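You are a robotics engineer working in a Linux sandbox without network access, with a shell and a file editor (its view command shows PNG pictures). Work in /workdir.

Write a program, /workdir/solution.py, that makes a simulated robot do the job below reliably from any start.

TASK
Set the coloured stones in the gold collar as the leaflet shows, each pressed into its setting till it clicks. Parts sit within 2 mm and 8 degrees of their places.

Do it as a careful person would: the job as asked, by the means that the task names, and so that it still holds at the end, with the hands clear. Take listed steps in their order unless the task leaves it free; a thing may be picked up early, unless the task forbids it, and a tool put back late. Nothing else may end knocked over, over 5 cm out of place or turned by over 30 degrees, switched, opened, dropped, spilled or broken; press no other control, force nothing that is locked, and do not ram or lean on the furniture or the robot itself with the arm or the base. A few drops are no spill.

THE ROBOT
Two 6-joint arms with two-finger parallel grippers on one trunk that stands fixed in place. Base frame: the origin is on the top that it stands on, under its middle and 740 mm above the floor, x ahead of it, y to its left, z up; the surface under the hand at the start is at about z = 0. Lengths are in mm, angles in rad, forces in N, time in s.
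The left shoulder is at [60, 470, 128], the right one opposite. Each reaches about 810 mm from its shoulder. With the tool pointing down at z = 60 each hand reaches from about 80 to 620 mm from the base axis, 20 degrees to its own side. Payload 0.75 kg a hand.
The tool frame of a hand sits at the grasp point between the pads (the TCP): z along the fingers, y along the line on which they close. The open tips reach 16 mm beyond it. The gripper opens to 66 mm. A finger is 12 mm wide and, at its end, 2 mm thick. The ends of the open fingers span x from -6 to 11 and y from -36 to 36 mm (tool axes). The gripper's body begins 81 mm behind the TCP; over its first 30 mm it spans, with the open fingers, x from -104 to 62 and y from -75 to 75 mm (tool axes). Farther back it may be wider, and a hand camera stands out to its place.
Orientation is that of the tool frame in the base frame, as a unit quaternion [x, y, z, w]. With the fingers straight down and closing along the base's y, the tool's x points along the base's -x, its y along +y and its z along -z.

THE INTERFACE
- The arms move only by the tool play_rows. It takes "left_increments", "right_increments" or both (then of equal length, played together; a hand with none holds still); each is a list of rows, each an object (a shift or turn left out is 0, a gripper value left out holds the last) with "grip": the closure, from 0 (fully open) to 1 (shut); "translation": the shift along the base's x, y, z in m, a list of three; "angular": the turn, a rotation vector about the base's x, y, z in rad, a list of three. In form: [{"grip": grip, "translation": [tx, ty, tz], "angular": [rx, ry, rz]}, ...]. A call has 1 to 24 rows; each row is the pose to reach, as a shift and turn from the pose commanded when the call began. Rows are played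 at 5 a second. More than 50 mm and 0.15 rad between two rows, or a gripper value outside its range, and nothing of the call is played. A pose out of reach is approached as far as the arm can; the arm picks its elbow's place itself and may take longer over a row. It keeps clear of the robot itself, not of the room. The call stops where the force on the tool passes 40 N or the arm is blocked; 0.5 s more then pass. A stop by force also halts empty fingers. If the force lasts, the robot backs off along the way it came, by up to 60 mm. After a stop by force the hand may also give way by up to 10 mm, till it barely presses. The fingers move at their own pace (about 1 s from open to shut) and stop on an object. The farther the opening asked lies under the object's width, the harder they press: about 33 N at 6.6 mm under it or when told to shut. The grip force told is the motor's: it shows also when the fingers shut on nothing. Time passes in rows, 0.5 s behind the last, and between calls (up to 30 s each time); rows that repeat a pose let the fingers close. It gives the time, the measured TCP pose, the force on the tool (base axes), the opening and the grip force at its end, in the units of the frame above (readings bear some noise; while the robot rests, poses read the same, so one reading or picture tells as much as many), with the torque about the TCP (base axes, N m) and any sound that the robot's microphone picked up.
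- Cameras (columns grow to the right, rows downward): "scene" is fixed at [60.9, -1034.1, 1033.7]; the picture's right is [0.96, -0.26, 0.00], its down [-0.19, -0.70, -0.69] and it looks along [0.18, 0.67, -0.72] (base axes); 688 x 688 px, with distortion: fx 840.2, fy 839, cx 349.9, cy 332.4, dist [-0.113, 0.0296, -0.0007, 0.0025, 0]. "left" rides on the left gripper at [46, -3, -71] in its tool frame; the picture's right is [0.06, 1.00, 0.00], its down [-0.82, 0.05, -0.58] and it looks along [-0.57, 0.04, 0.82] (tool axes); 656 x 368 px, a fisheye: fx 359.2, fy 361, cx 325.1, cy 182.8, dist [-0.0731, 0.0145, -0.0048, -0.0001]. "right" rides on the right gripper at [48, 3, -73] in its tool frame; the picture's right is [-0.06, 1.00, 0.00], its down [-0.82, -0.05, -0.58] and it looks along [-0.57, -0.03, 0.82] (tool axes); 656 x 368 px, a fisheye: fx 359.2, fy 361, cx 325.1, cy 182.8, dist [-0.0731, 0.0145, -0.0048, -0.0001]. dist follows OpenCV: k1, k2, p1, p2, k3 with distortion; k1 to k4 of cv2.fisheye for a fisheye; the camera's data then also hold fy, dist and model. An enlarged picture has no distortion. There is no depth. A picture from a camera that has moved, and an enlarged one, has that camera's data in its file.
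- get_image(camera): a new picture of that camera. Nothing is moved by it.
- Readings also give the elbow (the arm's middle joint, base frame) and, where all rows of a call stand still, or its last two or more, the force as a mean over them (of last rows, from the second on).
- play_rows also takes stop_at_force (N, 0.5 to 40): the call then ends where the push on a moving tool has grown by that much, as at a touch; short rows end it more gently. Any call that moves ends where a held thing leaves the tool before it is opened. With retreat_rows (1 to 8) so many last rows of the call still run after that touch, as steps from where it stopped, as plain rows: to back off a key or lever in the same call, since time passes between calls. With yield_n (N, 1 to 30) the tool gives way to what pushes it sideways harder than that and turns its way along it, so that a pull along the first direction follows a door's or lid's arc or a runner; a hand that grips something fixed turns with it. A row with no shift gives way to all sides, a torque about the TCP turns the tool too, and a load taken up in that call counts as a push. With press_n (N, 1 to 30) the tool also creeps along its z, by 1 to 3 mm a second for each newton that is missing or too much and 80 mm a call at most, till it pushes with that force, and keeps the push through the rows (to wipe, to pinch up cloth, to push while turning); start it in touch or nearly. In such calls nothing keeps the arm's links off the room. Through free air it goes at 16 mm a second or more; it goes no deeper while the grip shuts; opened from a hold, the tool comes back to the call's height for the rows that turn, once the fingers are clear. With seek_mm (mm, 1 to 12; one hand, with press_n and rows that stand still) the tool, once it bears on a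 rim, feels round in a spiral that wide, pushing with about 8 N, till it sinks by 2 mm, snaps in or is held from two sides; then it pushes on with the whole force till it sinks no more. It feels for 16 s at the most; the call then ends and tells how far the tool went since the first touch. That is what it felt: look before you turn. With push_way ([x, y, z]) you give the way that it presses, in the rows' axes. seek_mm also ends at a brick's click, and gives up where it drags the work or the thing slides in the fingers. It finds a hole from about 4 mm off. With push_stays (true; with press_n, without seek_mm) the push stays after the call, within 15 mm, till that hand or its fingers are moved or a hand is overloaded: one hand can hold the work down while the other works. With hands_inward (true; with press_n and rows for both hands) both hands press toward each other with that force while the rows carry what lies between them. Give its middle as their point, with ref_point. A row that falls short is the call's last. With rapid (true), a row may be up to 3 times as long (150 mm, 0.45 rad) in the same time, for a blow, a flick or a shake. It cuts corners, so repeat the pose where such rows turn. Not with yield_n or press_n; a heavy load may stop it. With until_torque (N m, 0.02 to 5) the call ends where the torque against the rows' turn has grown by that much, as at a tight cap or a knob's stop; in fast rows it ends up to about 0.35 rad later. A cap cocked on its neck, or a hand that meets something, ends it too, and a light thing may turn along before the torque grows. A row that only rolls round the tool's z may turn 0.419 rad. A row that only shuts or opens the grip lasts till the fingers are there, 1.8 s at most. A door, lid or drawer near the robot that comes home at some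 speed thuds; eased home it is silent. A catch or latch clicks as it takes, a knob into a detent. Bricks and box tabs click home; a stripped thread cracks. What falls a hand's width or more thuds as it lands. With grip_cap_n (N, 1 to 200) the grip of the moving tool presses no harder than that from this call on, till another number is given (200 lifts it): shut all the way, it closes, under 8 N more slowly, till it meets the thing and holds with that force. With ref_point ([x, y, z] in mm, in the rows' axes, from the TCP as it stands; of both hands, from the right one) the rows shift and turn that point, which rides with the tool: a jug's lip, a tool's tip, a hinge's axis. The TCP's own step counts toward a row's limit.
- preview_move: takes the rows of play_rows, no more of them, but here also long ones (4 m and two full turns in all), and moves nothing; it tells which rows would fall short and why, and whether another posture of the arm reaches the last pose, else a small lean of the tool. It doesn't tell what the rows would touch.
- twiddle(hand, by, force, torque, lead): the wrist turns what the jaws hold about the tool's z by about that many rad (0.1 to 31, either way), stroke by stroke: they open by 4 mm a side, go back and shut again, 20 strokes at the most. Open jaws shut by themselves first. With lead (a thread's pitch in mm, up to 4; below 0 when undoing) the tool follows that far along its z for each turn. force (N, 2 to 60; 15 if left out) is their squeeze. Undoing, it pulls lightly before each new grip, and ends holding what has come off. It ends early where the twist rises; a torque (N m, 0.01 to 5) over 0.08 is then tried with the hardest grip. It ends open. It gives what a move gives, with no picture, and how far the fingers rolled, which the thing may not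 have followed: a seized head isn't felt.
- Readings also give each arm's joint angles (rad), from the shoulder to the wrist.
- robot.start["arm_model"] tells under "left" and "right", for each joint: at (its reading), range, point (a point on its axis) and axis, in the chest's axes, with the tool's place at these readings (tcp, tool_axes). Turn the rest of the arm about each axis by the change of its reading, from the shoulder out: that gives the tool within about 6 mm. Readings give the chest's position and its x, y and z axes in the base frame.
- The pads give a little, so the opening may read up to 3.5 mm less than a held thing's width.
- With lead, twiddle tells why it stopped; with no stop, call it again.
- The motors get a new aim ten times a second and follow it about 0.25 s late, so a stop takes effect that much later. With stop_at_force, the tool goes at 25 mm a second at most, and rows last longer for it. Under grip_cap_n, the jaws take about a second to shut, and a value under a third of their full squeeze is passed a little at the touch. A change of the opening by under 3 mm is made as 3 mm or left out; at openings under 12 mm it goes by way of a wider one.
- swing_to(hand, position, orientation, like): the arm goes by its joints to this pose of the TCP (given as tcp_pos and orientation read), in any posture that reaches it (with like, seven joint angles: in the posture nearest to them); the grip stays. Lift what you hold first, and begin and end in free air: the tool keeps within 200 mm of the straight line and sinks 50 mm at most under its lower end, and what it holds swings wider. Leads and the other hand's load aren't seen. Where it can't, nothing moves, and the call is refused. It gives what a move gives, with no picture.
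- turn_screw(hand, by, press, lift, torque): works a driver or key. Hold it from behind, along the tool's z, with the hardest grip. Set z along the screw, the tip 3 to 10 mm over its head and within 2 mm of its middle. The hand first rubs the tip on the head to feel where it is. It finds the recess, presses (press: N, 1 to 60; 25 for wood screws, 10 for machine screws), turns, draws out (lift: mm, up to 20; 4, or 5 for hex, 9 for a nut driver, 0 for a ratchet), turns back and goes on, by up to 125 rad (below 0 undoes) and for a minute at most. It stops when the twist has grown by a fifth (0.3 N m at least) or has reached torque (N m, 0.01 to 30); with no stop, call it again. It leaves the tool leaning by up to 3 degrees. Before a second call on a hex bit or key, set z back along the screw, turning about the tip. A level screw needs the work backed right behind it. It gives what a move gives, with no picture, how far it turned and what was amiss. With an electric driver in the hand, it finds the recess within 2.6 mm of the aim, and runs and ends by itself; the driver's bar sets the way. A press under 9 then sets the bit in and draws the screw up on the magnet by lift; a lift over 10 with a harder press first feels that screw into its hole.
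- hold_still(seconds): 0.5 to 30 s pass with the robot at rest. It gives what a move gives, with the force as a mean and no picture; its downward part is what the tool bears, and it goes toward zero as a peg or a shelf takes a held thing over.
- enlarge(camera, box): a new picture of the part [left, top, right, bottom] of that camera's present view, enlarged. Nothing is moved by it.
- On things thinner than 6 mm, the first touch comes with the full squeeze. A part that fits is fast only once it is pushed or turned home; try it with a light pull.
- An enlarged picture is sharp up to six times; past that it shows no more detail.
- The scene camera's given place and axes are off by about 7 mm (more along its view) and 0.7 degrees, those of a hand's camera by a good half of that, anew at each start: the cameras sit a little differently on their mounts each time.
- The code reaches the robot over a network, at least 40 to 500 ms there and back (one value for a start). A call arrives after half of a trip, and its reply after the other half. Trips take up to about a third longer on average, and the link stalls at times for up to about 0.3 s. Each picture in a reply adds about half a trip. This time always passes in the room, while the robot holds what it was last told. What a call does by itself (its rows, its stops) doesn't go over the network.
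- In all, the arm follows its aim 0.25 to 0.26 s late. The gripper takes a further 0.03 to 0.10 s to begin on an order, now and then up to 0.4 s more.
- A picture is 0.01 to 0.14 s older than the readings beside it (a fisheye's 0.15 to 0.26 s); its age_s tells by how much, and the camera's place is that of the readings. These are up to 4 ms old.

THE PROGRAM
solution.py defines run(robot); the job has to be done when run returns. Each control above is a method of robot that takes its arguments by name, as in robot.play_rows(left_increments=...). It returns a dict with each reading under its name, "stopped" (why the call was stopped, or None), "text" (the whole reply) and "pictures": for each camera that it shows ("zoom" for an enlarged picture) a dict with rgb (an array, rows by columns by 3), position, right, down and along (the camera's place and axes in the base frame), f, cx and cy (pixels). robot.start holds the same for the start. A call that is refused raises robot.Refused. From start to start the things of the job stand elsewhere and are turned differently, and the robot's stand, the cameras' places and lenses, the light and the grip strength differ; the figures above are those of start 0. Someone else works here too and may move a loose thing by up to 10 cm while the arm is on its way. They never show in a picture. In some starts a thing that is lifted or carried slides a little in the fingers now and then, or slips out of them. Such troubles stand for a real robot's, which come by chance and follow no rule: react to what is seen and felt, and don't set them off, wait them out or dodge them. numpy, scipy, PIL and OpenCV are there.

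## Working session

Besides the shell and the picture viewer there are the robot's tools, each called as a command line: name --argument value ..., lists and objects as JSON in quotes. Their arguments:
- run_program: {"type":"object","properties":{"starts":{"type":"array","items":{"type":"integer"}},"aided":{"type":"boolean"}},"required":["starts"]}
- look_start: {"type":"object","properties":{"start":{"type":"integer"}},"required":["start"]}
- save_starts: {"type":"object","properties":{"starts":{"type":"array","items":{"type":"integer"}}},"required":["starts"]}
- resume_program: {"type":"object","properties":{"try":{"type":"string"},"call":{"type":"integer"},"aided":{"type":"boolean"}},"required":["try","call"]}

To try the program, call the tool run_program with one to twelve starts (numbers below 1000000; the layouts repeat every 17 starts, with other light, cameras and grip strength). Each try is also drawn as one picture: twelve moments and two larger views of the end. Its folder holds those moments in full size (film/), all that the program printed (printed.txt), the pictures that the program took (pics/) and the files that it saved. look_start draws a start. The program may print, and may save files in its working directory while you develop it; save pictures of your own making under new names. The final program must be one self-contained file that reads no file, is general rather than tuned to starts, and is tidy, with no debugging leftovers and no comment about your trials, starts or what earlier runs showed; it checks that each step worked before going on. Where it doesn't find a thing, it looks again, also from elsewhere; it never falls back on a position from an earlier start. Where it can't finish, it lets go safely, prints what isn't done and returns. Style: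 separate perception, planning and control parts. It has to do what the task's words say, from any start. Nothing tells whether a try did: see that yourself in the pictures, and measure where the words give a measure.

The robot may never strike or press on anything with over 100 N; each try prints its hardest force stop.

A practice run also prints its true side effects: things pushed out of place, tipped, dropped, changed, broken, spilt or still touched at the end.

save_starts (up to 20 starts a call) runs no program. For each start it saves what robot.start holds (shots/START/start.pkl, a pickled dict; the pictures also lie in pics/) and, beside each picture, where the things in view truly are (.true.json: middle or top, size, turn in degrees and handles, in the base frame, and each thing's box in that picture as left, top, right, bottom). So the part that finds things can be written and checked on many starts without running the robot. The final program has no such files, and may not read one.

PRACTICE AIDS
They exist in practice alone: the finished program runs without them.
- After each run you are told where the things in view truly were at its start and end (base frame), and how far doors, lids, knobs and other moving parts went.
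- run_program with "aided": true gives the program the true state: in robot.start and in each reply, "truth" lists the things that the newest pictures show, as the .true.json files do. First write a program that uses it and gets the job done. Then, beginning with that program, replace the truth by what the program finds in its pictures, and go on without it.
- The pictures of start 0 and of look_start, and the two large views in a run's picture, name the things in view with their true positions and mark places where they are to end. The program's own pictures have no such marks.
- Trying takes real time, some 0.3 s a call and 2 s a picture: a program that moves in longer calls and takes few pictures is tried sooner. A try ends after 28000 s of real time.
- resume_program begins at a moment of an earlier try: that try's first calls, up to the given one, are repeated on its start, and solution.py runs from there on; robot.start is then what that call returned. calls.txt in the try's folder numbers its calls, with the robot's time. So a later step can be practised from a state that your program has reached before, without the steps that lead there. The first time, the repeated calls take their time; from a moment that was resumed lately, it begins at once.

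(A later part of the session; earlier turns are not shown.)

```bash
cd /workdir; sed -n 420,850p solution.py
```

```text
        cv2.fillPoly(mask, [np.clip(outline, -20000, 20000).astype(np.int32)], 1)
    size = 2 * int(0.008 * view.focal[0]) + 3
    return cv2.dilate(mask, np.ones((size, size), np.uint8))


def fit_fingers(view, grip, opening):
    """Find the grip frame near grip by the dark fingers' outlines."""
    points, tangents = [], []
    for side in (-1, 1):
        corners = finger_corners(opening, side, 22)
        for a, b, count in zip(corners, corners[1:], (24, 2, 16, 24)):
            points.append(a + (b - a) * np.linspace(0, 1, count + 2)[1:-1, None])
            tangents.append(np.tile(side * unit(b - a), (count, 1)))
    points, tangents = np.vstack(points), np.vstack(tangents)
    darkness = -np.log(smooth(view.rgb.max(axis=2)) + 30)

    def outline(to_camera):
        pixels = view.project(transform(to_camera, points))
        along = unit(view.project(transform(to_camera, points + 0.1 * tangents)) - pixels)
        return pixels, np.c_[-along[:, 1], along[:, 0]]

    def measure(to_camera, width):
        pixels, normals = outline(to_camera)
        found, clear = falling_edges(darkness, pixels, normals, width, 0.04)
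        return points, normals, found, clear & view.shows(pixels)

    pixels, normals = outline(inverse(view.camera) @ grip)
    reach = np.arange(-0.14, 0.14, 0.005) * view.focal[0]
    shifts = np.stack(np.meshgrid(reach, reach), axis=-1).reshape(-1, 1, 2)
    contrast = (sample(darkness, pixels + shifts - 8 * normals)
                - sample(darkness, pixels + shifts + 8 * normals))
    shift = shifts[np.clip(contrast, -0.3, 0.3).mean(axis=1).argmax(), 0]
    depth = (inverse(view.camera) @ grip)[2, 3]
    start = pose(view.camera[:3, :3] @ np.r_[shift * depth / view.focal, 0]) @ grip
    return fit_frame(view, start, [6, 6, 6, 0.003, 0.003, 0.007], measure, (20, 12, 6, 3, 3), grip)


# --- Collar ---

def goldness(rgb):
    red, green, blue = np.moveaxis(rgb, -1, 0)
    return np.clip(7 * ((np.minimum(red, 1.35 * green) - blue) / (rgb.sum(axis=-1) + 40) - 0.08), 0, 1)


def find_collar(view, middle, reach, yaws, glare=0.0):
    """The collar's rough frame, by matching its shape on a map of the view, and the match (0 to 1).

    glare is how much washed-out pixels count as gold.
    """
    step, half = 2.0, 140.0
    top, points = view.from_above(middle, reach + half, COLLAR_TOP, step)
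    gold = np.maximum(goldness(top), glare * np.clip((top[..., 0] - 185) / 40, 0, 1)).astype(np.float32)
    span = np.arange(-half, half + 1, step)
    x, y = np.meshgrid(span, span, indexing="ij")
    radius = np.hypot(x, y)
    best = (-1.0, None)
    for yaw in yaws:
        angle = wrap(np.arctan2(y, -x) + yaw)
        edge = collar_radius(angle)
        plate = (np.abs(angle) < 1.45) & (radius > NECK_RADIUS) & (radius < edge)
        border = (np.abs(angle) < 1.45) & (radius > NECK_RADIUS - 25) & (radius < edge + 14) & ~plate
        template = (plate / plate.sum() - border / border.sum()).astype(np.float32)
        _, score, _, (column, row) = cv2.minMaxLoc(cv2.matchTemplate(gold, template, cv2.TM_CCORR))
        if score > best[0]:
            best = (score, level_pose(points[row + len(span) // 2, column + len(span) // 2], yaw))
    return best[1], best[0]


def plate_edges():
    """Points, tangents and outward directions along the plate's outer and inner edge."""
    half = np.r_[np.arange(0.3, 59, 0.6), np.arange(67, 80, 0.5)]
    outer, inner = np.radians(np.r_[-half, half]), np.radians(np.arange(-80, 80.1, 1.2))
    rim, neck = collar_point(collar_radius(outer), outer), collar_point(NECK_RADIUS, inner)
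    ahead = np.vstack([collar_point(collar_radius(outer + 1e-3), outer + 1e-3),
                       collar_point(NECK_RADIUS, inner + 1e-3)])
    points = np.vstack([rim, neck])
    return points, unit(ahead - points), unit(np.vstack([rim, -neck]))


def bezel_edges(settings):
    """Points, tangents and inward directions along the top of the bezels' chamfers."""
    parts = [(np.zeros((0, 3)),) * 3]
    for setting in settings:
        ring = setting.shape.outline(36, 0.9)
        points = transform(setting.local, np.c_[ring, np.full(len(ring), BEZEL_HEIGHT)])
        parts.append((points, unit(np.roll(points, 1, axis=0) - np.roll(points, -1, axis=0)),
                      unit(points.mean(axis=0) - points)))
    return [np.vstack(part) for part in zip(*parts)]


def cover_stones(mask, view, frames_and_shapes):
    """Add to a mask the pixels that these stones cover, with a margin."""
    for frame, shape in frames_and_shapes:
        grown = (shape.body - [0, 0, 6]) * 1.2 + [0, 0, 6]
        pixels = np.clip(view.pixels(transform(frame, grown)), -20000, 20000)
        cv2.fillConvexPoly(mask, cv2.convexHull(pixels.astype(np.int32)), 1)


def fit_collar(view, start, spread, widths, hidden, empty_settings, pivot, expected=None):
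    """Fit the collar's frame to the plate's outline and, once close, to the empty bezels."""
    plate = smooth(2 * view.rgb[..., 0] - view.rgb[..., 2], 0.7)
    shade = smooth(np.log(view.rgb[..., 1] + 10), 0.6)
    outline, bezels = plate_edges(), bezel_edges(empty_settings)

    def measure(to_camera, width):
        groups = [(outline, plate, 7.0, 0.45)] + [(bezels, shade, 0.04, 0.0)] * (width <= 4)
        parts = []
        for (points, tangents, outward), image, least, bloom in groups:
            normals = image_normals(view, to_camera, points, tangents, outward)
            pixels = view.project(transform(to_camera, points))
            usable = view.shows(pixels) & (sample(hidden, pixels) == 0)
            pixels, normals = pixels[usable], normals[usable]
            found, clear = falling_edges(image, pixels, normals, width, least)
            clear &= sample(hidden, found) == 0
            parts.append((points[usable], normals, found - bloom * normals, clear))
        return [np.concatenate(part) for part in zip(*parts)]

    return fit_frame(view, start, spread, measure, widths, expected, pivot)


# --- Stones ---

HUES = {"red": (0, 16), "yellow": (54, 19), "green": (112, 32), "teal": (178, 20), "blue": (226, 22)}
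TINTS = {"red": (1, -0.6, -0.4), "yellow": (0.5, 0.5, -1), "green": (-0.4, 1, -0.6),
         "teal": (-1, 0.5, 0.5), "blue": (-0.7, -0.3, 1), "white": (0.1, 0.1, 0.8)}

# The outline of a held stone makes it seem this much farther from the camera, and higher, than it is.
HELD_BIAS = np.array([0.4, 0.0, 0.35])


def hue_saturation_value(rgb):
    return np.moveaxis(cv2.cvtColor(smooth(rgb) / 255, cv2.COLOR_RGB2HSV), -1, 0)


def has_hue(hue, colour):
    middle, spread = HUES[colour]
    return np.abs(wrap(hue - middle, 360)) < spread


def disc(size):
    return cv2.getStructuringElement(cv2.MORPH_ELLIPSE, (size, size))


def colour_masks(rgb):
    """Each colour with its pixels, without and with the glare on it; white at several levels of brightness."""
    hue, saturation, value = hue_saturation_value(rgb)
    for colour in HUES:
        deep = has_hue(hue, colour) & (saturation > 0.45) & (value > 0.12)
        pale = (has_hue(hue, colour) & (saturation > 0.28) & (value > 0.12)) | (value > 0.9)
        yield colour, pale & (cv2.dilate(deep.astype(np.uint8), disc(31)) > 0)
        yield colour, deep
    for level in np.geomspace(0.13, 0.92, 14):
        yield "white", (saturation < 0.25) & (value > level)


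def stone_blobs(mask):
    """Middles of the stone-sized, rounded patches on a map with 1 mm to the pixel."""
    mask = cv2.morphologyEx(mask.astype(np.uint8), cv2.MORPH_CLOSE, disc(3))
    for contour in cv2.findContours(mask, cv2.RETR_CCOMP, cv2.CHAIN_APPROX_SIMPLE)[0]:
        if cv2.contourArea(contour) < 150:
            cv2.drawContours(mask, [contour], -1, 1, -1)
    mask = cv2.morphologyEx(mask, cv2.MORPH_OPEN, disc(5))
    for contour in cv2.findContours(mask, cv2.RETR_LIST, cv2.CHAIN_APPROX_SIMPLE)[0]:
        hull = cv2.moments(cv2.convexHull(contour))
        area, radius = cv2.contourArea(contour), cv2.minEnclosingCircle(contour)[1]
        if 100 < hull["m00"] < 750 and area > 0.8 * hull["m00"] and area > 1.3 * radius ** 2:
            column, row = hull["m10"] / hull["m00"], hull["m01"] / hull["m00"]
            if mask[round(row), round(column)]:
                yield np.array([row, column])


def silhouette(view, to_camera, shape, count=64):
    """Evenly spaced points on a stone's outline in a picture, their pixels and outward normals."""
    pixels = view.project(transform(to_camera, shape.body))
    hull = cv2.convexHull(pixels.astype(np.float32), returnPoints=False)[:, 0]
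    hull = np.r_[hull, hull[0]]
    length = np.r_[0, np.cumsum(np.linalg.norm(np.diff(pixels[hull], axis=0), axis=1))]
    stations = np.arange(count) * length[-1] / count
    points = np.stack([np.interp(stations, length, axis) for axis in shape.body[hull].T], axis=1)
    pixels = view.project(transform(to_camera, points))
    along = unit(np.roll(pixels, 1, axis=0) - np.roll(pixels, -1, axis=0))
    normals = np.c_[-along[:, 1], along[:, 0]]
    return points, pixels, normals * np.sign(((pixels - pixels.mean(axis=0)) * normals).sum())


def tint_image(view, colour):
    return smooth(view.rgb @ np.array(TINTS[colour], np.float32), max(0.8, view.focal[0] / 1500))


def fit_stone(view, tint, shape, start, spread, search, hidden, expected=None):
    """Fit a stone's frame to its outline, which is sought up to search mm from that of start.

    The wall may be far darker than the dome, so the outermost edge is sought in a flattened image.
    """
    per_mm = view.focal[0] / (inverse(view.camera) @ start)[2, 3]
    widths = [max(mm * per_mm, 4.0) for mm in (search, search / 2, search / 4, 0.35, 0.3)]
    _, pixels, normals = silhouette(view, inverse(view.camera) @ start, shape)
    level = np.median(sample(tint, (pixels + pixels.mean(axis=0)) / 2))
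    ground = np.median(sample(tint, pixels + 3.5 * per_mm * normals))
    contrast = max(level - ground, 25)
    flattened = np.minimum(tint, ground + 0.15 * contrast)

    def measure(to_camera, width):
        points, pixels, normals = silhouette(view, to_camera, shape)
        usable = view.shows(pixels) & (sample(hidden, pixels) == 0)
        points, pixels, normals = points[usable], pixels[usable], normals[usable]
        outermost, clear = falling_edges(flattened, pixels + normals, normals, width, 0.012 * contrast)
        found, sharp = falling_edges(tint, outermost - normals, normals, 2.5, 0.012 * contrast)
        return points, normals, np.where(sharp[:, None], found, outermost), clear

    return fit_frame(view, start, spread, measure, widths, expected, (0, 0, STONE_HEIGHT / 2))


def fit_held_stone(view, stone, hidden):
    """The frame of a stone that may have slid or turned in the fingers, or None if it does not show."""
    tint, spread = tint_image(view, stone.colour), [2, 2, 2, 0.004, 0.004, 0.1]
    turns = (0, -0.2, 0.2, -0.4, 0.4) if stone.shape.symmetry else (0,)
    fits = [fit_stone(view, tint, stone.shape, stone.frame @ level_pose((shift, 0, 0), turn), spread, 2.5, hidden)
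            for shift in (0, -3, 3) for turn in turns]
    fit = max(fits, key=lambda fit: fit.matched)
    return fit.frame @ pose(-HELD_BIAS) if fit.share >= 0.5 and fit.matched >= 16 else None


def stone_patches(view, collar, middle, half_size):
    """Colour and place of each patch near middle that could be a stone."""
    top, points = view.from_above(middle, half_size, floor_height(collar, middle) + STONE_HEIGHT / 2, 1.0)
    eye, unseen, patches = view.camera[:3, 3], ~view.shows(view.pixels(points), 1), []
    for colour, mask in colour_masks(top):
        for blob in stone_blobs(mask | unseen):
            ray = points[0, 0] + [*blob, 0] - eye
            for floor in (COLLAR_TOP, BOARD_TOP, TRAY_FLOOR):
                place = eye + ray * (floor + STONE_HEIGHT / 2 - eye[2]) / ray[2]
                if floor_height(collar, place) >= floor:
                    break
            if all(name != colour or distance(place, other) > 2.5 for name, other in patches):
                patches.append((colour, place))
    return patches


def spotted(view, frame, shape, hidden):
    """Whether there are dark spots on the dome, as on a painted look-alike."""
    rings = np.vstack([scale * shape.outline(48) for scale in np.linspace(0.15, 0.65, 7)])
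    pixels = view.pixels(transform(frame, np.c_[rings, np.full(len(rings), STONE_HEIGHT - 1)]))
    values = sample(view.rgb.max(axis=2), pixels[sample(hidden, pixels) == 0])
    return not len(values) or np.mean(values < 0.6 * np.median(values)) > 0.05


def colour_within(view, frame, shape, hidden):
    """The colour inside a stone's outline, told from the part that glare has washed out least."""
    outline = silhouette(view, inverse(view.camera) @ frame, shape)[1]
    middle = outline.mean(axis=0)
    pixels = np.vstack([middle + scale * (outline - middle) for scale in (0.3, 0.5, 0.65, 0.8, 0.88)])
    pixels = pixels[view.shows(pixels) & (sample(hidden, pixels) == 0)].round().astype(int)
    if not len(pixels):
        return None
    hue, saturation, _ = hue_saturation_value(view.rgb)[:, pixels[:, 1], pixels[:, 0]]
    if np.percentile(saturation, 80) < 0.22:
        return "white"
    deepest = hue[saturation >= max(np.percentile(saturation, 60), 0.45)]
    votes = {colour: has_hue(deepest, colour).sum() for colour in HUES}
    return next((colour for colour, count in votes.items() if count > 0.2 * len(pixels)), None)


def match_stone(view, colour, place, hidden, tilt, give):
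    """The stone of this colour that shows at place, lying at this tilt give or take, or None."""
    tint, ray = tint_image(view, colour), place - view.camera[:3, 3]
    doubt = 0.04 * np.linalg.norm(ray)
    spread = [doubt, doubt, doubt, give, give, 0.4]
    fits = []
    for above, search in ((0, 2.5), (-2, 1.2), (0.5, 1.2), (3, 1.2)):
        middle = place + ray * above / ray[2] - [0, 0, above]
        fits += [(fit_stone(view, tint, shape, lying_frame(middle, yaw, tilt), spread, search, hidden), shape)
                 for name, shape, _, _ in LEAFLET if name == colour
                 for yaw in np.arange(0, 6 if tilt == ON_SIDE else shape.symmetry + 0.01, 0.53)]
        fit, shape = max(fits, key=lambda pair: pair[0].matched - pair[0].misfit)
        if fit.share > 0.9:
            break
    if fit.share < 0.65 or fit.matched < 32 or colour_within(view, fit.frame, shape, hidden) != colour:
        return None
    return Stone(colour, shape, fit.frame, fit.misfit)


def recognise(view, colour, place, hidden, may_have_fallen):
    """The stone of this colour that shows at place, or None if there is none."""
    ways = ((0.0, 0.004), (ON_SIDE, 0.004), (0.0, 0.2))[:3 if may_have_fallen else 1]
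    stones = [stone for way in ways if (stone := match_stone(view, colour, place, hidden, *way))]
    stone = min(stones, key=lambda stone: stone.misfit, default=None)
    if stone is None or (stone.upright and spotted(view, stone.frame, stone.shape, hidden)):
        return None
    return stone


def obstacles_around(view, stone, hidden):
    """Points near a stone where something stands out from the floor."""
    own = hidden.copy()
    cover_stones(own, view, [(stone.frame, stone.shape)])
    top, points = view.from_above(stone.place, 30, stone.place[2], 1.0)
    pixels = view.pixels(points)
    usable = view.shows(pixels) & (sample(own, pixels) == 0)
    floor = np.median(top[usable], axis=0)
    stands_out = (top > 1.5 * floor + 12).any(axis=2) & usable
    return points[cv2.morphologyEx(stands_out.astype(np.uint8), cv2.MORPH_OPEN, np.ones((2, 2))) > 0]


# ---------------------------------------------------------------------------
# Planning
# ---------------------------------------------------------------------------

GRIP_HEIGHT = 5.0
CARRY_HEIGHT = COLLAR_TOP + STONE_HEIGHT + 9
PASSING_LEAN = 0.2
LEANS = (-0.6, 0.75)
HAND_CORNERS = np.array([[-113.0, -75.0], [80.0, 75.0]])
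HAND_HEIGHT = 97.0
MAST_RADIUS = 45.0
NUDGES = ((0, 0), (0, 0), (0, 0), (0.7, 0), (-0.7, 0), (0, 0.7), (0, -0.7))


@dataclass
class Grasp:
    grip: np.ndarray
    hold: np.ndarray
    opening: float


def crowding(collar, grip):
    """How far the hand's body would reach toward the robot's mast or the leaflet behind the board."""
    body = grip @ pose([0, 0, -HAND_HEIGHT])
    mast = transform(inverse(body), [0, 0, body[2, 3]])[:2]
    gap = np.linalg.norm(mast - np.clip(mast, *HAND_CORNERS))
    corners = [[x, y, 0] for x in HAND_CORNERS[:, 0] for y in HAND_CORNERS[:, 1]]
    behind = (transform(inverse(collar) @ body, corners) @ [1, 0, -0.2]).max() - BOARD_CORNERS[1, 0]
    return max(MAST_RADIUS + 25 - gap, 0) + max(behind - 50, 0)


def cheapest(arm, collar, options):
    """Of (cost, grip frame) options the reachable frame with the least cost and crowding, or None."""
    ranked = sorted(options, key=lambda option: option[0] + crowding(collar, option[1]))
    return next((grip for _, grip in ranked if arm.reaches(grip)), None)


def plan_parking(arm):
    return down_pose([arm.shoulder[0] + 240, arm.shoulder[1], 190], 0.0)


def plan_view(arm, collar, target, height, yaw):
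    """A grip frame this far above target from which the camera sees it, best along yaw."""
    options = []
    for turn in np.radians(np.arange(-180, 180, 15)):
        for slant in np.radians([16, 24, 32, 40, 47, 53]):
            place = target[:2] + (40 - (height + 89) * np.tan(slant)) * heading(yaw + turn)
            if distance(place, arm.shoulder) < arm.REACH:
                cost = 30 * abs(turn) + 150 * abs(slant - 0.55)
                options.append((cost, down_pose([*place, target[2] + height], yaw + turn)))
    return cheapest(arm, collar, options)


def upright_grips(stone, best_yaw, lean):
    """Grip frames, with their costs, that close on an upright stone's wall."""
    first, step = (yaw_of(stone.frame), np.pi / 2) if stone.shape.symmetry else (best_yaw, np.pi / 12)
    return [(0, down_pose(stone.place, yaw, lean) @ pose([0, 0, STONE_HEIGHT / 2 - GRIP_HEIGHT]))
            for yaw in first + np.arange(0, 6.28, step)]


def righting_grips(collar, stone):
    """Grip frames, with their costs, on a fallen stone: leaning the other way then turns its dome upward."""
    across = np.cross(stone.frame[:3, 0], [0, 0, 1])
    to_dome = np.arctan2(*np.copysign(1, across @ stone.frame[:3, 2]) * across[1::-1])
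    shares = (1, 0.5, 0) if floor_height(collar, stone.place) >= BOARD_TOP else (0,)
    return [(100 * (1 - share), down_pose([*stone.place[:2] + 3 * share * most * heading(yaw),
                                           stone.bottom + GRIP_HEIGHT + 5 * share * abs(most)], yaw, share * most))
            for yaw, most in zip((to_dome, to_dome + np.pi), LEANS) for share in shares]


def plan_grasp(arm, collar, stone, obstacles, best_yaw, lean):
    """A grasp that is clear of obstacles; by the stone's narrow sides where the arm can."""
    def room(grip):
        local = transform(inverse(level_pose(stone.place, yaw_of(grip))), obstacles)
        return np.abs(local[np.abs(local[:, 0]) < 8, 1]).min(initial=40) - stone.width(grip) / 2

    def drawbacks(grip):
        wide = stone.width(grip) - 2 * stone.shape.half_width
        return 6 * max(11 - room(grip), 0) + 4 * abs(wrap(yaw_of(grip) - best_yaw)) + 6 * wide

    options = upright_grips(stone, best_yaw, lean) if stone.upright else righting_grips(collar, stone)
    grip = cheapest(arm, collar, [(cost + drawbacks(grip), grip) for cost, grip in options])
    if grip is None:
        raise Setback(f"the {stone} is out of the {arm.side} arm's reach")
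    hold = inverse(grip) @ stone.frame_like(grip @ pose(axes=DOWN))
    return Grasp(grip, hold, stone.width(grip) + np.clip(2 * (room(grip) - 4), 6, 11))


def plan_rest(arm, collar, taken):
    """A frame for the held stone, as upright as the hand can lean, on a board's corner that both arms reach."""
    side, held = -np.sign(collar[1, 3]), arm.load.frame
    lean = np.clip(np.arctan2(-held[0, 2], -held[2, 2]), *LEANS)
    options = []
    for rank, (x, y) in enumerate(((-112, 102), (-124, 76), (-86, 110))):
        spot = transform(collar, [x, side * y, BOARD_TOP - COLLAR_TOP])
        gap = min([distance(place, spot) for place in taken], default=100)
        for turn in np.radians(np.arange(-180, 180, 20)):
            grip = down_pose((0, 0, 0), yaw_of(arm.grip) + turn, lean)
            lying = arm.load.at(grip @ held)
            grip = pose(spot - [*lying.place[:2], lying.bottom]) @ grip
            stretch = distance(backed(grip, 180)[:3, 3], arm.shoulder) - (arm.REACH - 50)
            options.append((20 * rank + 10 * max(32 - gap, 0) + 4 * abs(turn) + max(stretch, 0), grip))
    grip = cheapest(arm, collar, options)
    if grip is None:
        raise Setback(f"the {arm.side} arm reaches no free place on the board")
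    return grip @ held


def search_places(collar):
    """Where to look for stones: beside the board, then all over the bench."""
    beside = [(-60, -260), (-60, 260)]
    elsewhere = [(x, y) for y in (-240, 240, -70, 70, -390, 390) for x in (-140, 50)]
    return [transform(collar, [x, y, TRAY_FLOOR - COLLAR_TOP]) for x, y in beside + elsewhere]


# ---------------------------------------------------------------------------
# Control
# ---------------------------------------------------------------------------

TURN_WEIGHT = np.r_[1, 1, 1, 200, 200, 200]


class Setback(Exception):
    """A step did not work out."""


@contextmanager
```

```bash
cd /workdir; cat src/e_arm.py src/f_motion.py
```

```text
# ---------------------------------------------------------------------------
# Control
# ---------------------------------------------------------------------------

TURN_WEIGHT = np.r_[1, 1, 1, 200, 200, 200]


class Setback(Exception):
    """A step did not work out."""


@contextmanager
def reported():
    """Print a setback and go on."""
    try:
        yield
    except Setback as setback:
        print(setback)


class Kinematics:
    """An arm's chain of joints, from the robot's model of it."""

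    def __init__(self, start, side):
        model = start["arm_model"][side]
        self.used = [i for i, axis in enumerate(model["axis"]) if np.linalg.norm(axis) > 0.5]
        chest = pose(start["chest position"], orthonormal(np.array(start["chest axes"]).T))
        self.home = np.array(model["at"], float)[self.used]
        self.limits = np.array(model["range"], float)[self.used]
        self.points = transform(chest, np.array(model["point"])[self.used])
        self.axes = unit(np.array(model["axis"], float)[self.used]) @ chest[:3, :3].T
        self.tool = chest @ pose(model["tcp"], orthonormal(np.array(model["tool_axes"]).T))

    def forward(self, joints, offset=np.eye(4)):
        """The frame that lies at offset from the tool, and its Jacobian."""
        moved, axes, points = np.eye(4), [], []
        for axis, point, turn in zip(self.axes, self.points, joints - self.home):
            axes.append(moved[:3, :3] @ axis)
            points.append(transform(moved, point))
            turned = rotation(axis * turn)
            moved = moved @ pose(point - turned @ point, turned)
        frame = moved @ self.tool @ offset
        axes = np.array(axes)
        return frame, np.vstack([np.cross(axes, frame[:3, 3] - points).T, axes.T])


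def damped_inverse(jacobian, damping):
    """Gives the joints' steps for a step of the tool; they stay small even with the arm stretched."""
    weighted = TURN_WEIGHT[:, None] * jacobian
    return np.linalg.solve(weighted.T @ weighted + damping ** 2 * np.eye(6), weighted.T) * TURN_WEIGHT


def solve_joints(forward, goal, joints):
    """Joint angles near joints for which forward gives goal, and the distance that remains."""
    for _ in range(60):
        frame, jacobian = forward(joints)
        error = difference(goal, frame)
        if np.abs(TURN_WEIGHT * error).max() < 0.005:
            break
        step = damped_inverse(jacobian, 2) @ error
        joints = joints + step * 0.3 / max(np.abs(step).max(), 0.3)
    return joints, float(np.linalg.norm(TURN_WEIGHT * error))


class Calibration:
    """How an arm's true grip frame and camera follow from its joint readings.

    The errors are: the joints' zeros (6), the arm's place (3), the camera's turn (3) and shift
    (3) on the hand, and the sag of shoulder and elbow per 100 mm of lever (2).
    """

    SPREAD = np.r_[0.02, 0.02, 0.02, 0.04, 0.04, 0.05, 20, 20, 12, [0.008] * 3, [5] * 3, 0.002, 0.002]

    def __init__(self, kinematics, given_camera):
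        self.kinematics = kinematics
        self.mount = inverse(kinematics.tool) @ given_camera
        self.grip_in_camera = inverse(self.mount) @ pose(TIP_IN_TOOL)
        self.errors = np.zeros(len(self.SPREAD))
        self.sightings = []

    def joints_of(self, given_camera, near):
        return solve_joints(lambda q: self.kinematics.forward(q, self.mount), given_camera, near)[0]

    def forward(self, joints, offset, errors=None):
        """The true frame that lies at offset from the camera, and its Jacobian."""
        errors = self.errors if errors is None else errors
        levers = self.kinematics.forward(joints)[1][2, 1:3]
        joints = joints + errors[:6] + np.r_[0, -levers / 100 * errors[15:], 0, 0, 0]
        mount = self.mount @ step_pose(np.r_[errors[12:15], errors[9:12]])
        frame, jacobian = self.kinematics.forward(joints, mount @ offset)
        return pose(errors[6:9]) @ frame, jacobian

    def camera(self, joints):
        return self.forward(joints, np.eye(4))[0]

    def add(self, joints, point, seen):
        """Take in that the frame at offset point from the camera truly lay at seen."""
        self.sightings.append((joints, point, seen))
        noise = np.r_[0.6, 0.6, 0.6, 0.004, 0.004, 0.004]

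        def residuals(errors):
            misses = [difference(seen, self.forward(joints, point, errors)[0]) / noise
                      for joints, point, seen in self.sightings]
            return np.concatenate(misses + [errors / self.SPREAD])

        self.errors = least_squares(residuals, self.errors, x_scale=self.SPREAD, loss="soft_l1",
                                    f_scale=3, max_nfev=12).x


class Lag:
    """How far an arm's soft joints come to rest from their aims, learnt from every move.

    Its terms are: a shift of the commanded pose (3) and, for each joint, an offset, the sag per
    100 mm of lever, the play that friction gives it, and the play's growth per 100 mm of lever.
    """

    GUESS = np.r_[np.zeros(9), 0, 5, 4, 0, 0, 0, 2, 13, 10, 5, 5.5, 2, 0, 1.6, 0, 0, 0, 0] / 1000
    SPREAD = np.r_[10, 10, 20, np.r_[[8] * 6, 0, 3, 3, 0, 0, 0, 2, 5, 4, 2, 2, 2, 0, 1, 0, 0, 0, 0] / 1000]
    DRIFT = np.r_[0.3, 0.3, 0.3, [0.001] * 6, np.zeros(18)]

    def __init__(self, kinematics, joints):
        self.kinematics = kinematics
        self.values, self.covariance = self.GUESS, np.diag(self.SPREAD ** 2)
        self.learn(joints, joints, np.zeros(6), np.ones(6, bool), 0.01)

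    def terms(self, joints, directions):
        jacobian = self.kinematics.forward(joints)[1]
        levers = -jacobian[2] / 100
        return np.hstack([damped_inverse(jacobian, 8)[:, :3], np.eye(6), np.diag(levers),
                          -np.diag(directions), -np.diag(directions * levers)])

    def aim(self, joints, directions=np.zeros(6)):
        """The aim that brings joints here when they move in these directions; 0 is amid the play."""
        return joints - self.terms(joints, directions) @ self.values

    def learn(self, aim, joints, directions, moved, noise=0.003):
        terms = self.terms(joints, directions)[moved]
        surprise = (joints - aim)[moved] - terms @ self.values
        covariance = self.covariance + np.diag(self.DRIFT ** 2)
        expected = terms @ covariance @ terms.T + noise ** 2 * np.eye(len(terms))
        gain = covariance @ terms.T @ np.linalg.inv(expected)
        most = 3 * np.sqrt(np.diag(expected))
        self.values = self.values + gain @ np.clip(surprise, -most, most)
        kept = np.eye(len(covariance)) - gain @ terms
        self.covariance = kept @ covariance @ kept.T + noise ** 2 * gain @ gain.T

    def doubt_command(self):
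        """After a call that ended early, the commanded pose is known only roughly."""
        self.covariance = self.covariance + np.diag(np.r_[[15.0 ** 2] * 3, [0.005 ** 2] * 6, np.zeros(18)])
SHOULDER = np.eye(6)[1]


class Arm:
    """One arm with its camera, steered joint by joint and by where its grip frame truly is."""

    STIFFNESS = np.array([45, 330, 280, 10, 40, 10]) * 1e3
    SHAKE = (0.02, -0.016, 0.012, -0.009, 0.006, -0.004, 0.0)
    FULL_OPENING = 66.0
    REACH = 585.0

    def __init__(self, robot, side):
        self.robot, self.side = robot, side
        self.lens = View(robot.start["pictures"][side])
        self.kinematics = Kinematics(robot.start, side)
        self.calibration = Calibration(self.kinematics, self.lens.given)
        self.load, self.clicked = None, False
        self.read(robot.start)
        self.aim, self.lag = self.joints, Lag(self.kinematics, self.joints)

    def read(self, reply):
        def reading(name):
            return np.array(reply[f"{self.side}_{name}"], float)

        tool = pose(reading("tcp_pos"), Rotation.from_quat(reading("orientation")).as_matrix())
        near = reading("joint angles")[self.kinematics.used]
        self.joints = solve_joints(self.kinematics.forward, tool, near)[0]
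        self.opening, self.push = float(reading("opening")), float(reading("contact_force")[2])
        self.clicked |= any(word in str(reply.get("heard")) for word in ("snap", "click"))

    def forward(self, joints, offset=np.eye(4)):
        """The true frame that lies at offset from the grip frame, and its Jacobian."""
        return self.calibration.forward(joints, self.calibration.grip_in_camera @ offset)

    @property
    def shoulder(self):
        return self.kinematics.points[1] + self.calibration.errors[6:9]

    @property
    def grip(self):
        return self.forward(self.joints)[0]

    @property
    def held(self):
        """The load, with its frame in the base frame."""
        return self.load.at(self.grip @ self.load.frame)

    def posture(self, goal):
        """Joint angles that put the grip frame at goal, or None where it is out of reach."""
        bearing = np.arctan2(*(goal[:3, 3] - self.shoulder)[1::-1])
        base, roll = np.sign(self.kinematics.axes[[0, 5], 2]) * [bearing, wrap(yaw_of(goal) - bearing)]
        guess = np.array([base, 0.2, 1.7, 0, 1.2, roll])
        joints, miss = solve_joints(self.forward, goal, guess)
        low, high = self.kinematics.limits.T
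        return joints if miss < 0.5 and (low + 0.08 < joints).all() and (joints < high - 0.08).all() else None

    def reaches(self, goal):
        """Whether the grip frame gets to goal from above without the arm meeting the robot's body."""
        above, below = self.posture(raised(goal, 40)), self.posture(raised(goal, -8))
        if above is None or below is None:
            return False
        path = [*np.linspace(self.joints, above, 14)[1:], below]
        reply = self.robot.preview_move(**self.rows([self.lag.aim(joints) for joints in path]))
        return "fall short" not in reply["text"]

    def hidden(self, view):
        return finger_mask(view, self.grip, self.opening)

    def look(self, points=None):
        """A picture from the hand's camera: the whole view, or enlarged round these points."""
        if points is None:
            picture = self.robot.get_image(camera=self.side)["pictures"][self.side]
        else:
            self.lens.camera = self.calibration.camera(self.joints)
            box = self.lens.box_around(points)
            picture = self.robot.enlarge(camera=self.side, box=box)["pictures"]["zoom"]
        view = View(picture)
        self.joints = self.calibration.joints_of(view.given, self.joints)
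        view.camera = self.calibration.camera(self.joints)
        return view

    def rows(self, aims, opening=None):
        """The joints' aims as the rows of a call."""
        origin = self.kinematics.forward(self.aim)[0]
        steps = [difference(self.kinematics.forward(aim)[0], origin) for aim in aims]
        rows = [{"translation": (step[:3] / 1000).tolist(), "angular": step[3:].tolist()} for step in steps]
        if opening is not None:
            rows[0]["grip"] = float(np.clip(1 - opening / self.FULL_OPENING, 0, 1))
        return {f"{self.side}_increments": rows}

    def play(self, aims, opening=None):
        for first in range(0, len(aims), 24):
            chunk = aims[first:first + 24]
            try:
                reply = self.robot.play_rows(**self.rows(chunk, opening))
            except self.robot.Refused as refusal:
                raise Setback(f"the {self.side} arm's move was refused: {refusal}") from refusal
            self.read(reply)
            self.aim = chunk[-1]
            if reply["stopped"] or "out of reach" in reply["text"]:
                self.aim = self.lag.aim(self.joints)
                self.lag.doubt_command()
                raise Setback(f"the {self.side} arm was stopped: {reply['stopped'] or 'out of reach'}")

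    def move(self, goal, opening=None, stride=30.0):
        """Take the grip frame to goal, its height changing evenly on the way."""
        end = self.posture(goal)
        if end is None:
            raise Setback(f"a place is out of the {self.side} arm's reach")
        start, height = self.joints, self.grip[2, 3]
        tools = [self.kinematics.forward(joints)[0] for joints in np.linspace(start, end, 9)]
        steps = np.array([difference(*pair) for pair in zip(tools[1:], tools)])
        count = int(8 * max(np.linalg.norm(steps[:, :3], axis=1).max() / stride,
                            np.linalg.norm(steps[:, 3:], axis=1).max() / 0.115)) + 1
        path = [start]
        for share in np.arange(1, count + 1) / count:
            joints = start + share * (end - start)
            frame = self.forward(joints)[0]
            frame[2, 3] = height + share * (goal[2, 3] - height)
            path.append(solve_joints(self.forward, frame, joints)[0])
        directions = np.clip(np.diff(path, axis=0) / 0.001, -1, 1)
        aims = [self.lag.aim(*pair) for pair in zip(path[1:], directions)]
        self.play([self.lag.aim(start, directions[0]), *aims, aims[-1], self.lag.aim(end)], opening)
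        moved = (np.abs(directions[-1]) == 1) & ((self.joints - start) * directions[-1] > 0.005)
        self.lag.learn(aims[-1], self.joints, directions[-1], moved)

    def set_opening(self, opening):
        self.play([self.aim] * 3, opening)

    def rise(self, height):
        """Go up till the grip frame is at least this high: straight up, as far as the arm reaches."""
        grip = self.grip
        if grip[2, 3] < height - 3:
            inward = unit(self.shoulder[:2] - grip[:2, 3])
            goals = [pose([*(inward * pull), height - grip[2, 3]]) @ grip for pull in (0, 8, 20, 40)]
            self.move(next((goal for goal in goals if self.posture(goal) is not None), goals[0]))

    def approach(self, goal, height, offset=np.eye(4), tolerance=0.8):
        """Take the frame at offset to this height, from where the shoulder alone lowers it to goal."""
        joints = self.posture(goal @ inverse(offset))
        if joints is None:
            raise Setback(f"a place is out of the {self.side} arm's reach")
        self.move(self.forward(joints + height * SHOULDER / self.forward(joints)[1][2, 1])[0])
        self.line_up(goal[:3, 3], offset, tolerance)

    def line_up(self, target, offset, tolerance):
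        """Trim the wrist till the shoulder alone would lower the frame at offset onto target.

        A fading shake leaves a joint in the middle of its play, where it then stays.
        """
        bias = np.zeros(6)
        for _ in range(12):
            frame, jacobian = self.forward(self.joints, offset)
            way = jacobian[:3, 1] / jacobian[2, 1]
            miss = target - frame[:3, 3] - way * (target[2] - frame[2, 3])
            if np.linalg.norm(miss) < tolerance:
                return
            change = np.r_[0, 0, 0, np.linalg.solve(jacobian[:2, 3:5], miss[:2]), 0]
            trimmed = np.abs(change) > 0.001
            end = self.joints + change
            aim = np.where(trimmed, self.lag.aim(end) - bias, self.aim)
            self.play([aim + trimmed * swing for swing in self.SHAKE])
            bias += 0.6 * trimmed * (self.joints - end)

    def lower(self, depth):
        """Let the shoulder alone lower the hand by depth, or till it rests on something."""
        per_mm = SHOULDER / -self.forward(self.joints)[1][2, 1]
        aim = np.where(SHOULDER, self.lag.aim(self.joints, SHOULDER), self.aim)
        self.play([aim + per_mm * depth * share for share in (0.1, 0.4, 0.7, 1, 1)])

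    def press(self, most):
        """Press straight down ever harder, till a click is heard or the force is most; then ease off."""
        resting = self.aim
        per_newton = -self.forward(self.joints)[1][2] / self.STIFFNESS
        for force in np.arange(5, most + 1, 4):
            if self.clicked or self.push > most - 4:
                break
            self.play([resting + force * per_newton] * 2)
        self.play([resting])

    def holds(self):
        """Whether the shut fingers stand as far apart as their load is wide."""
        return self.load is not None and -4.5 < self.opening - self.load.width() < 1.5
```

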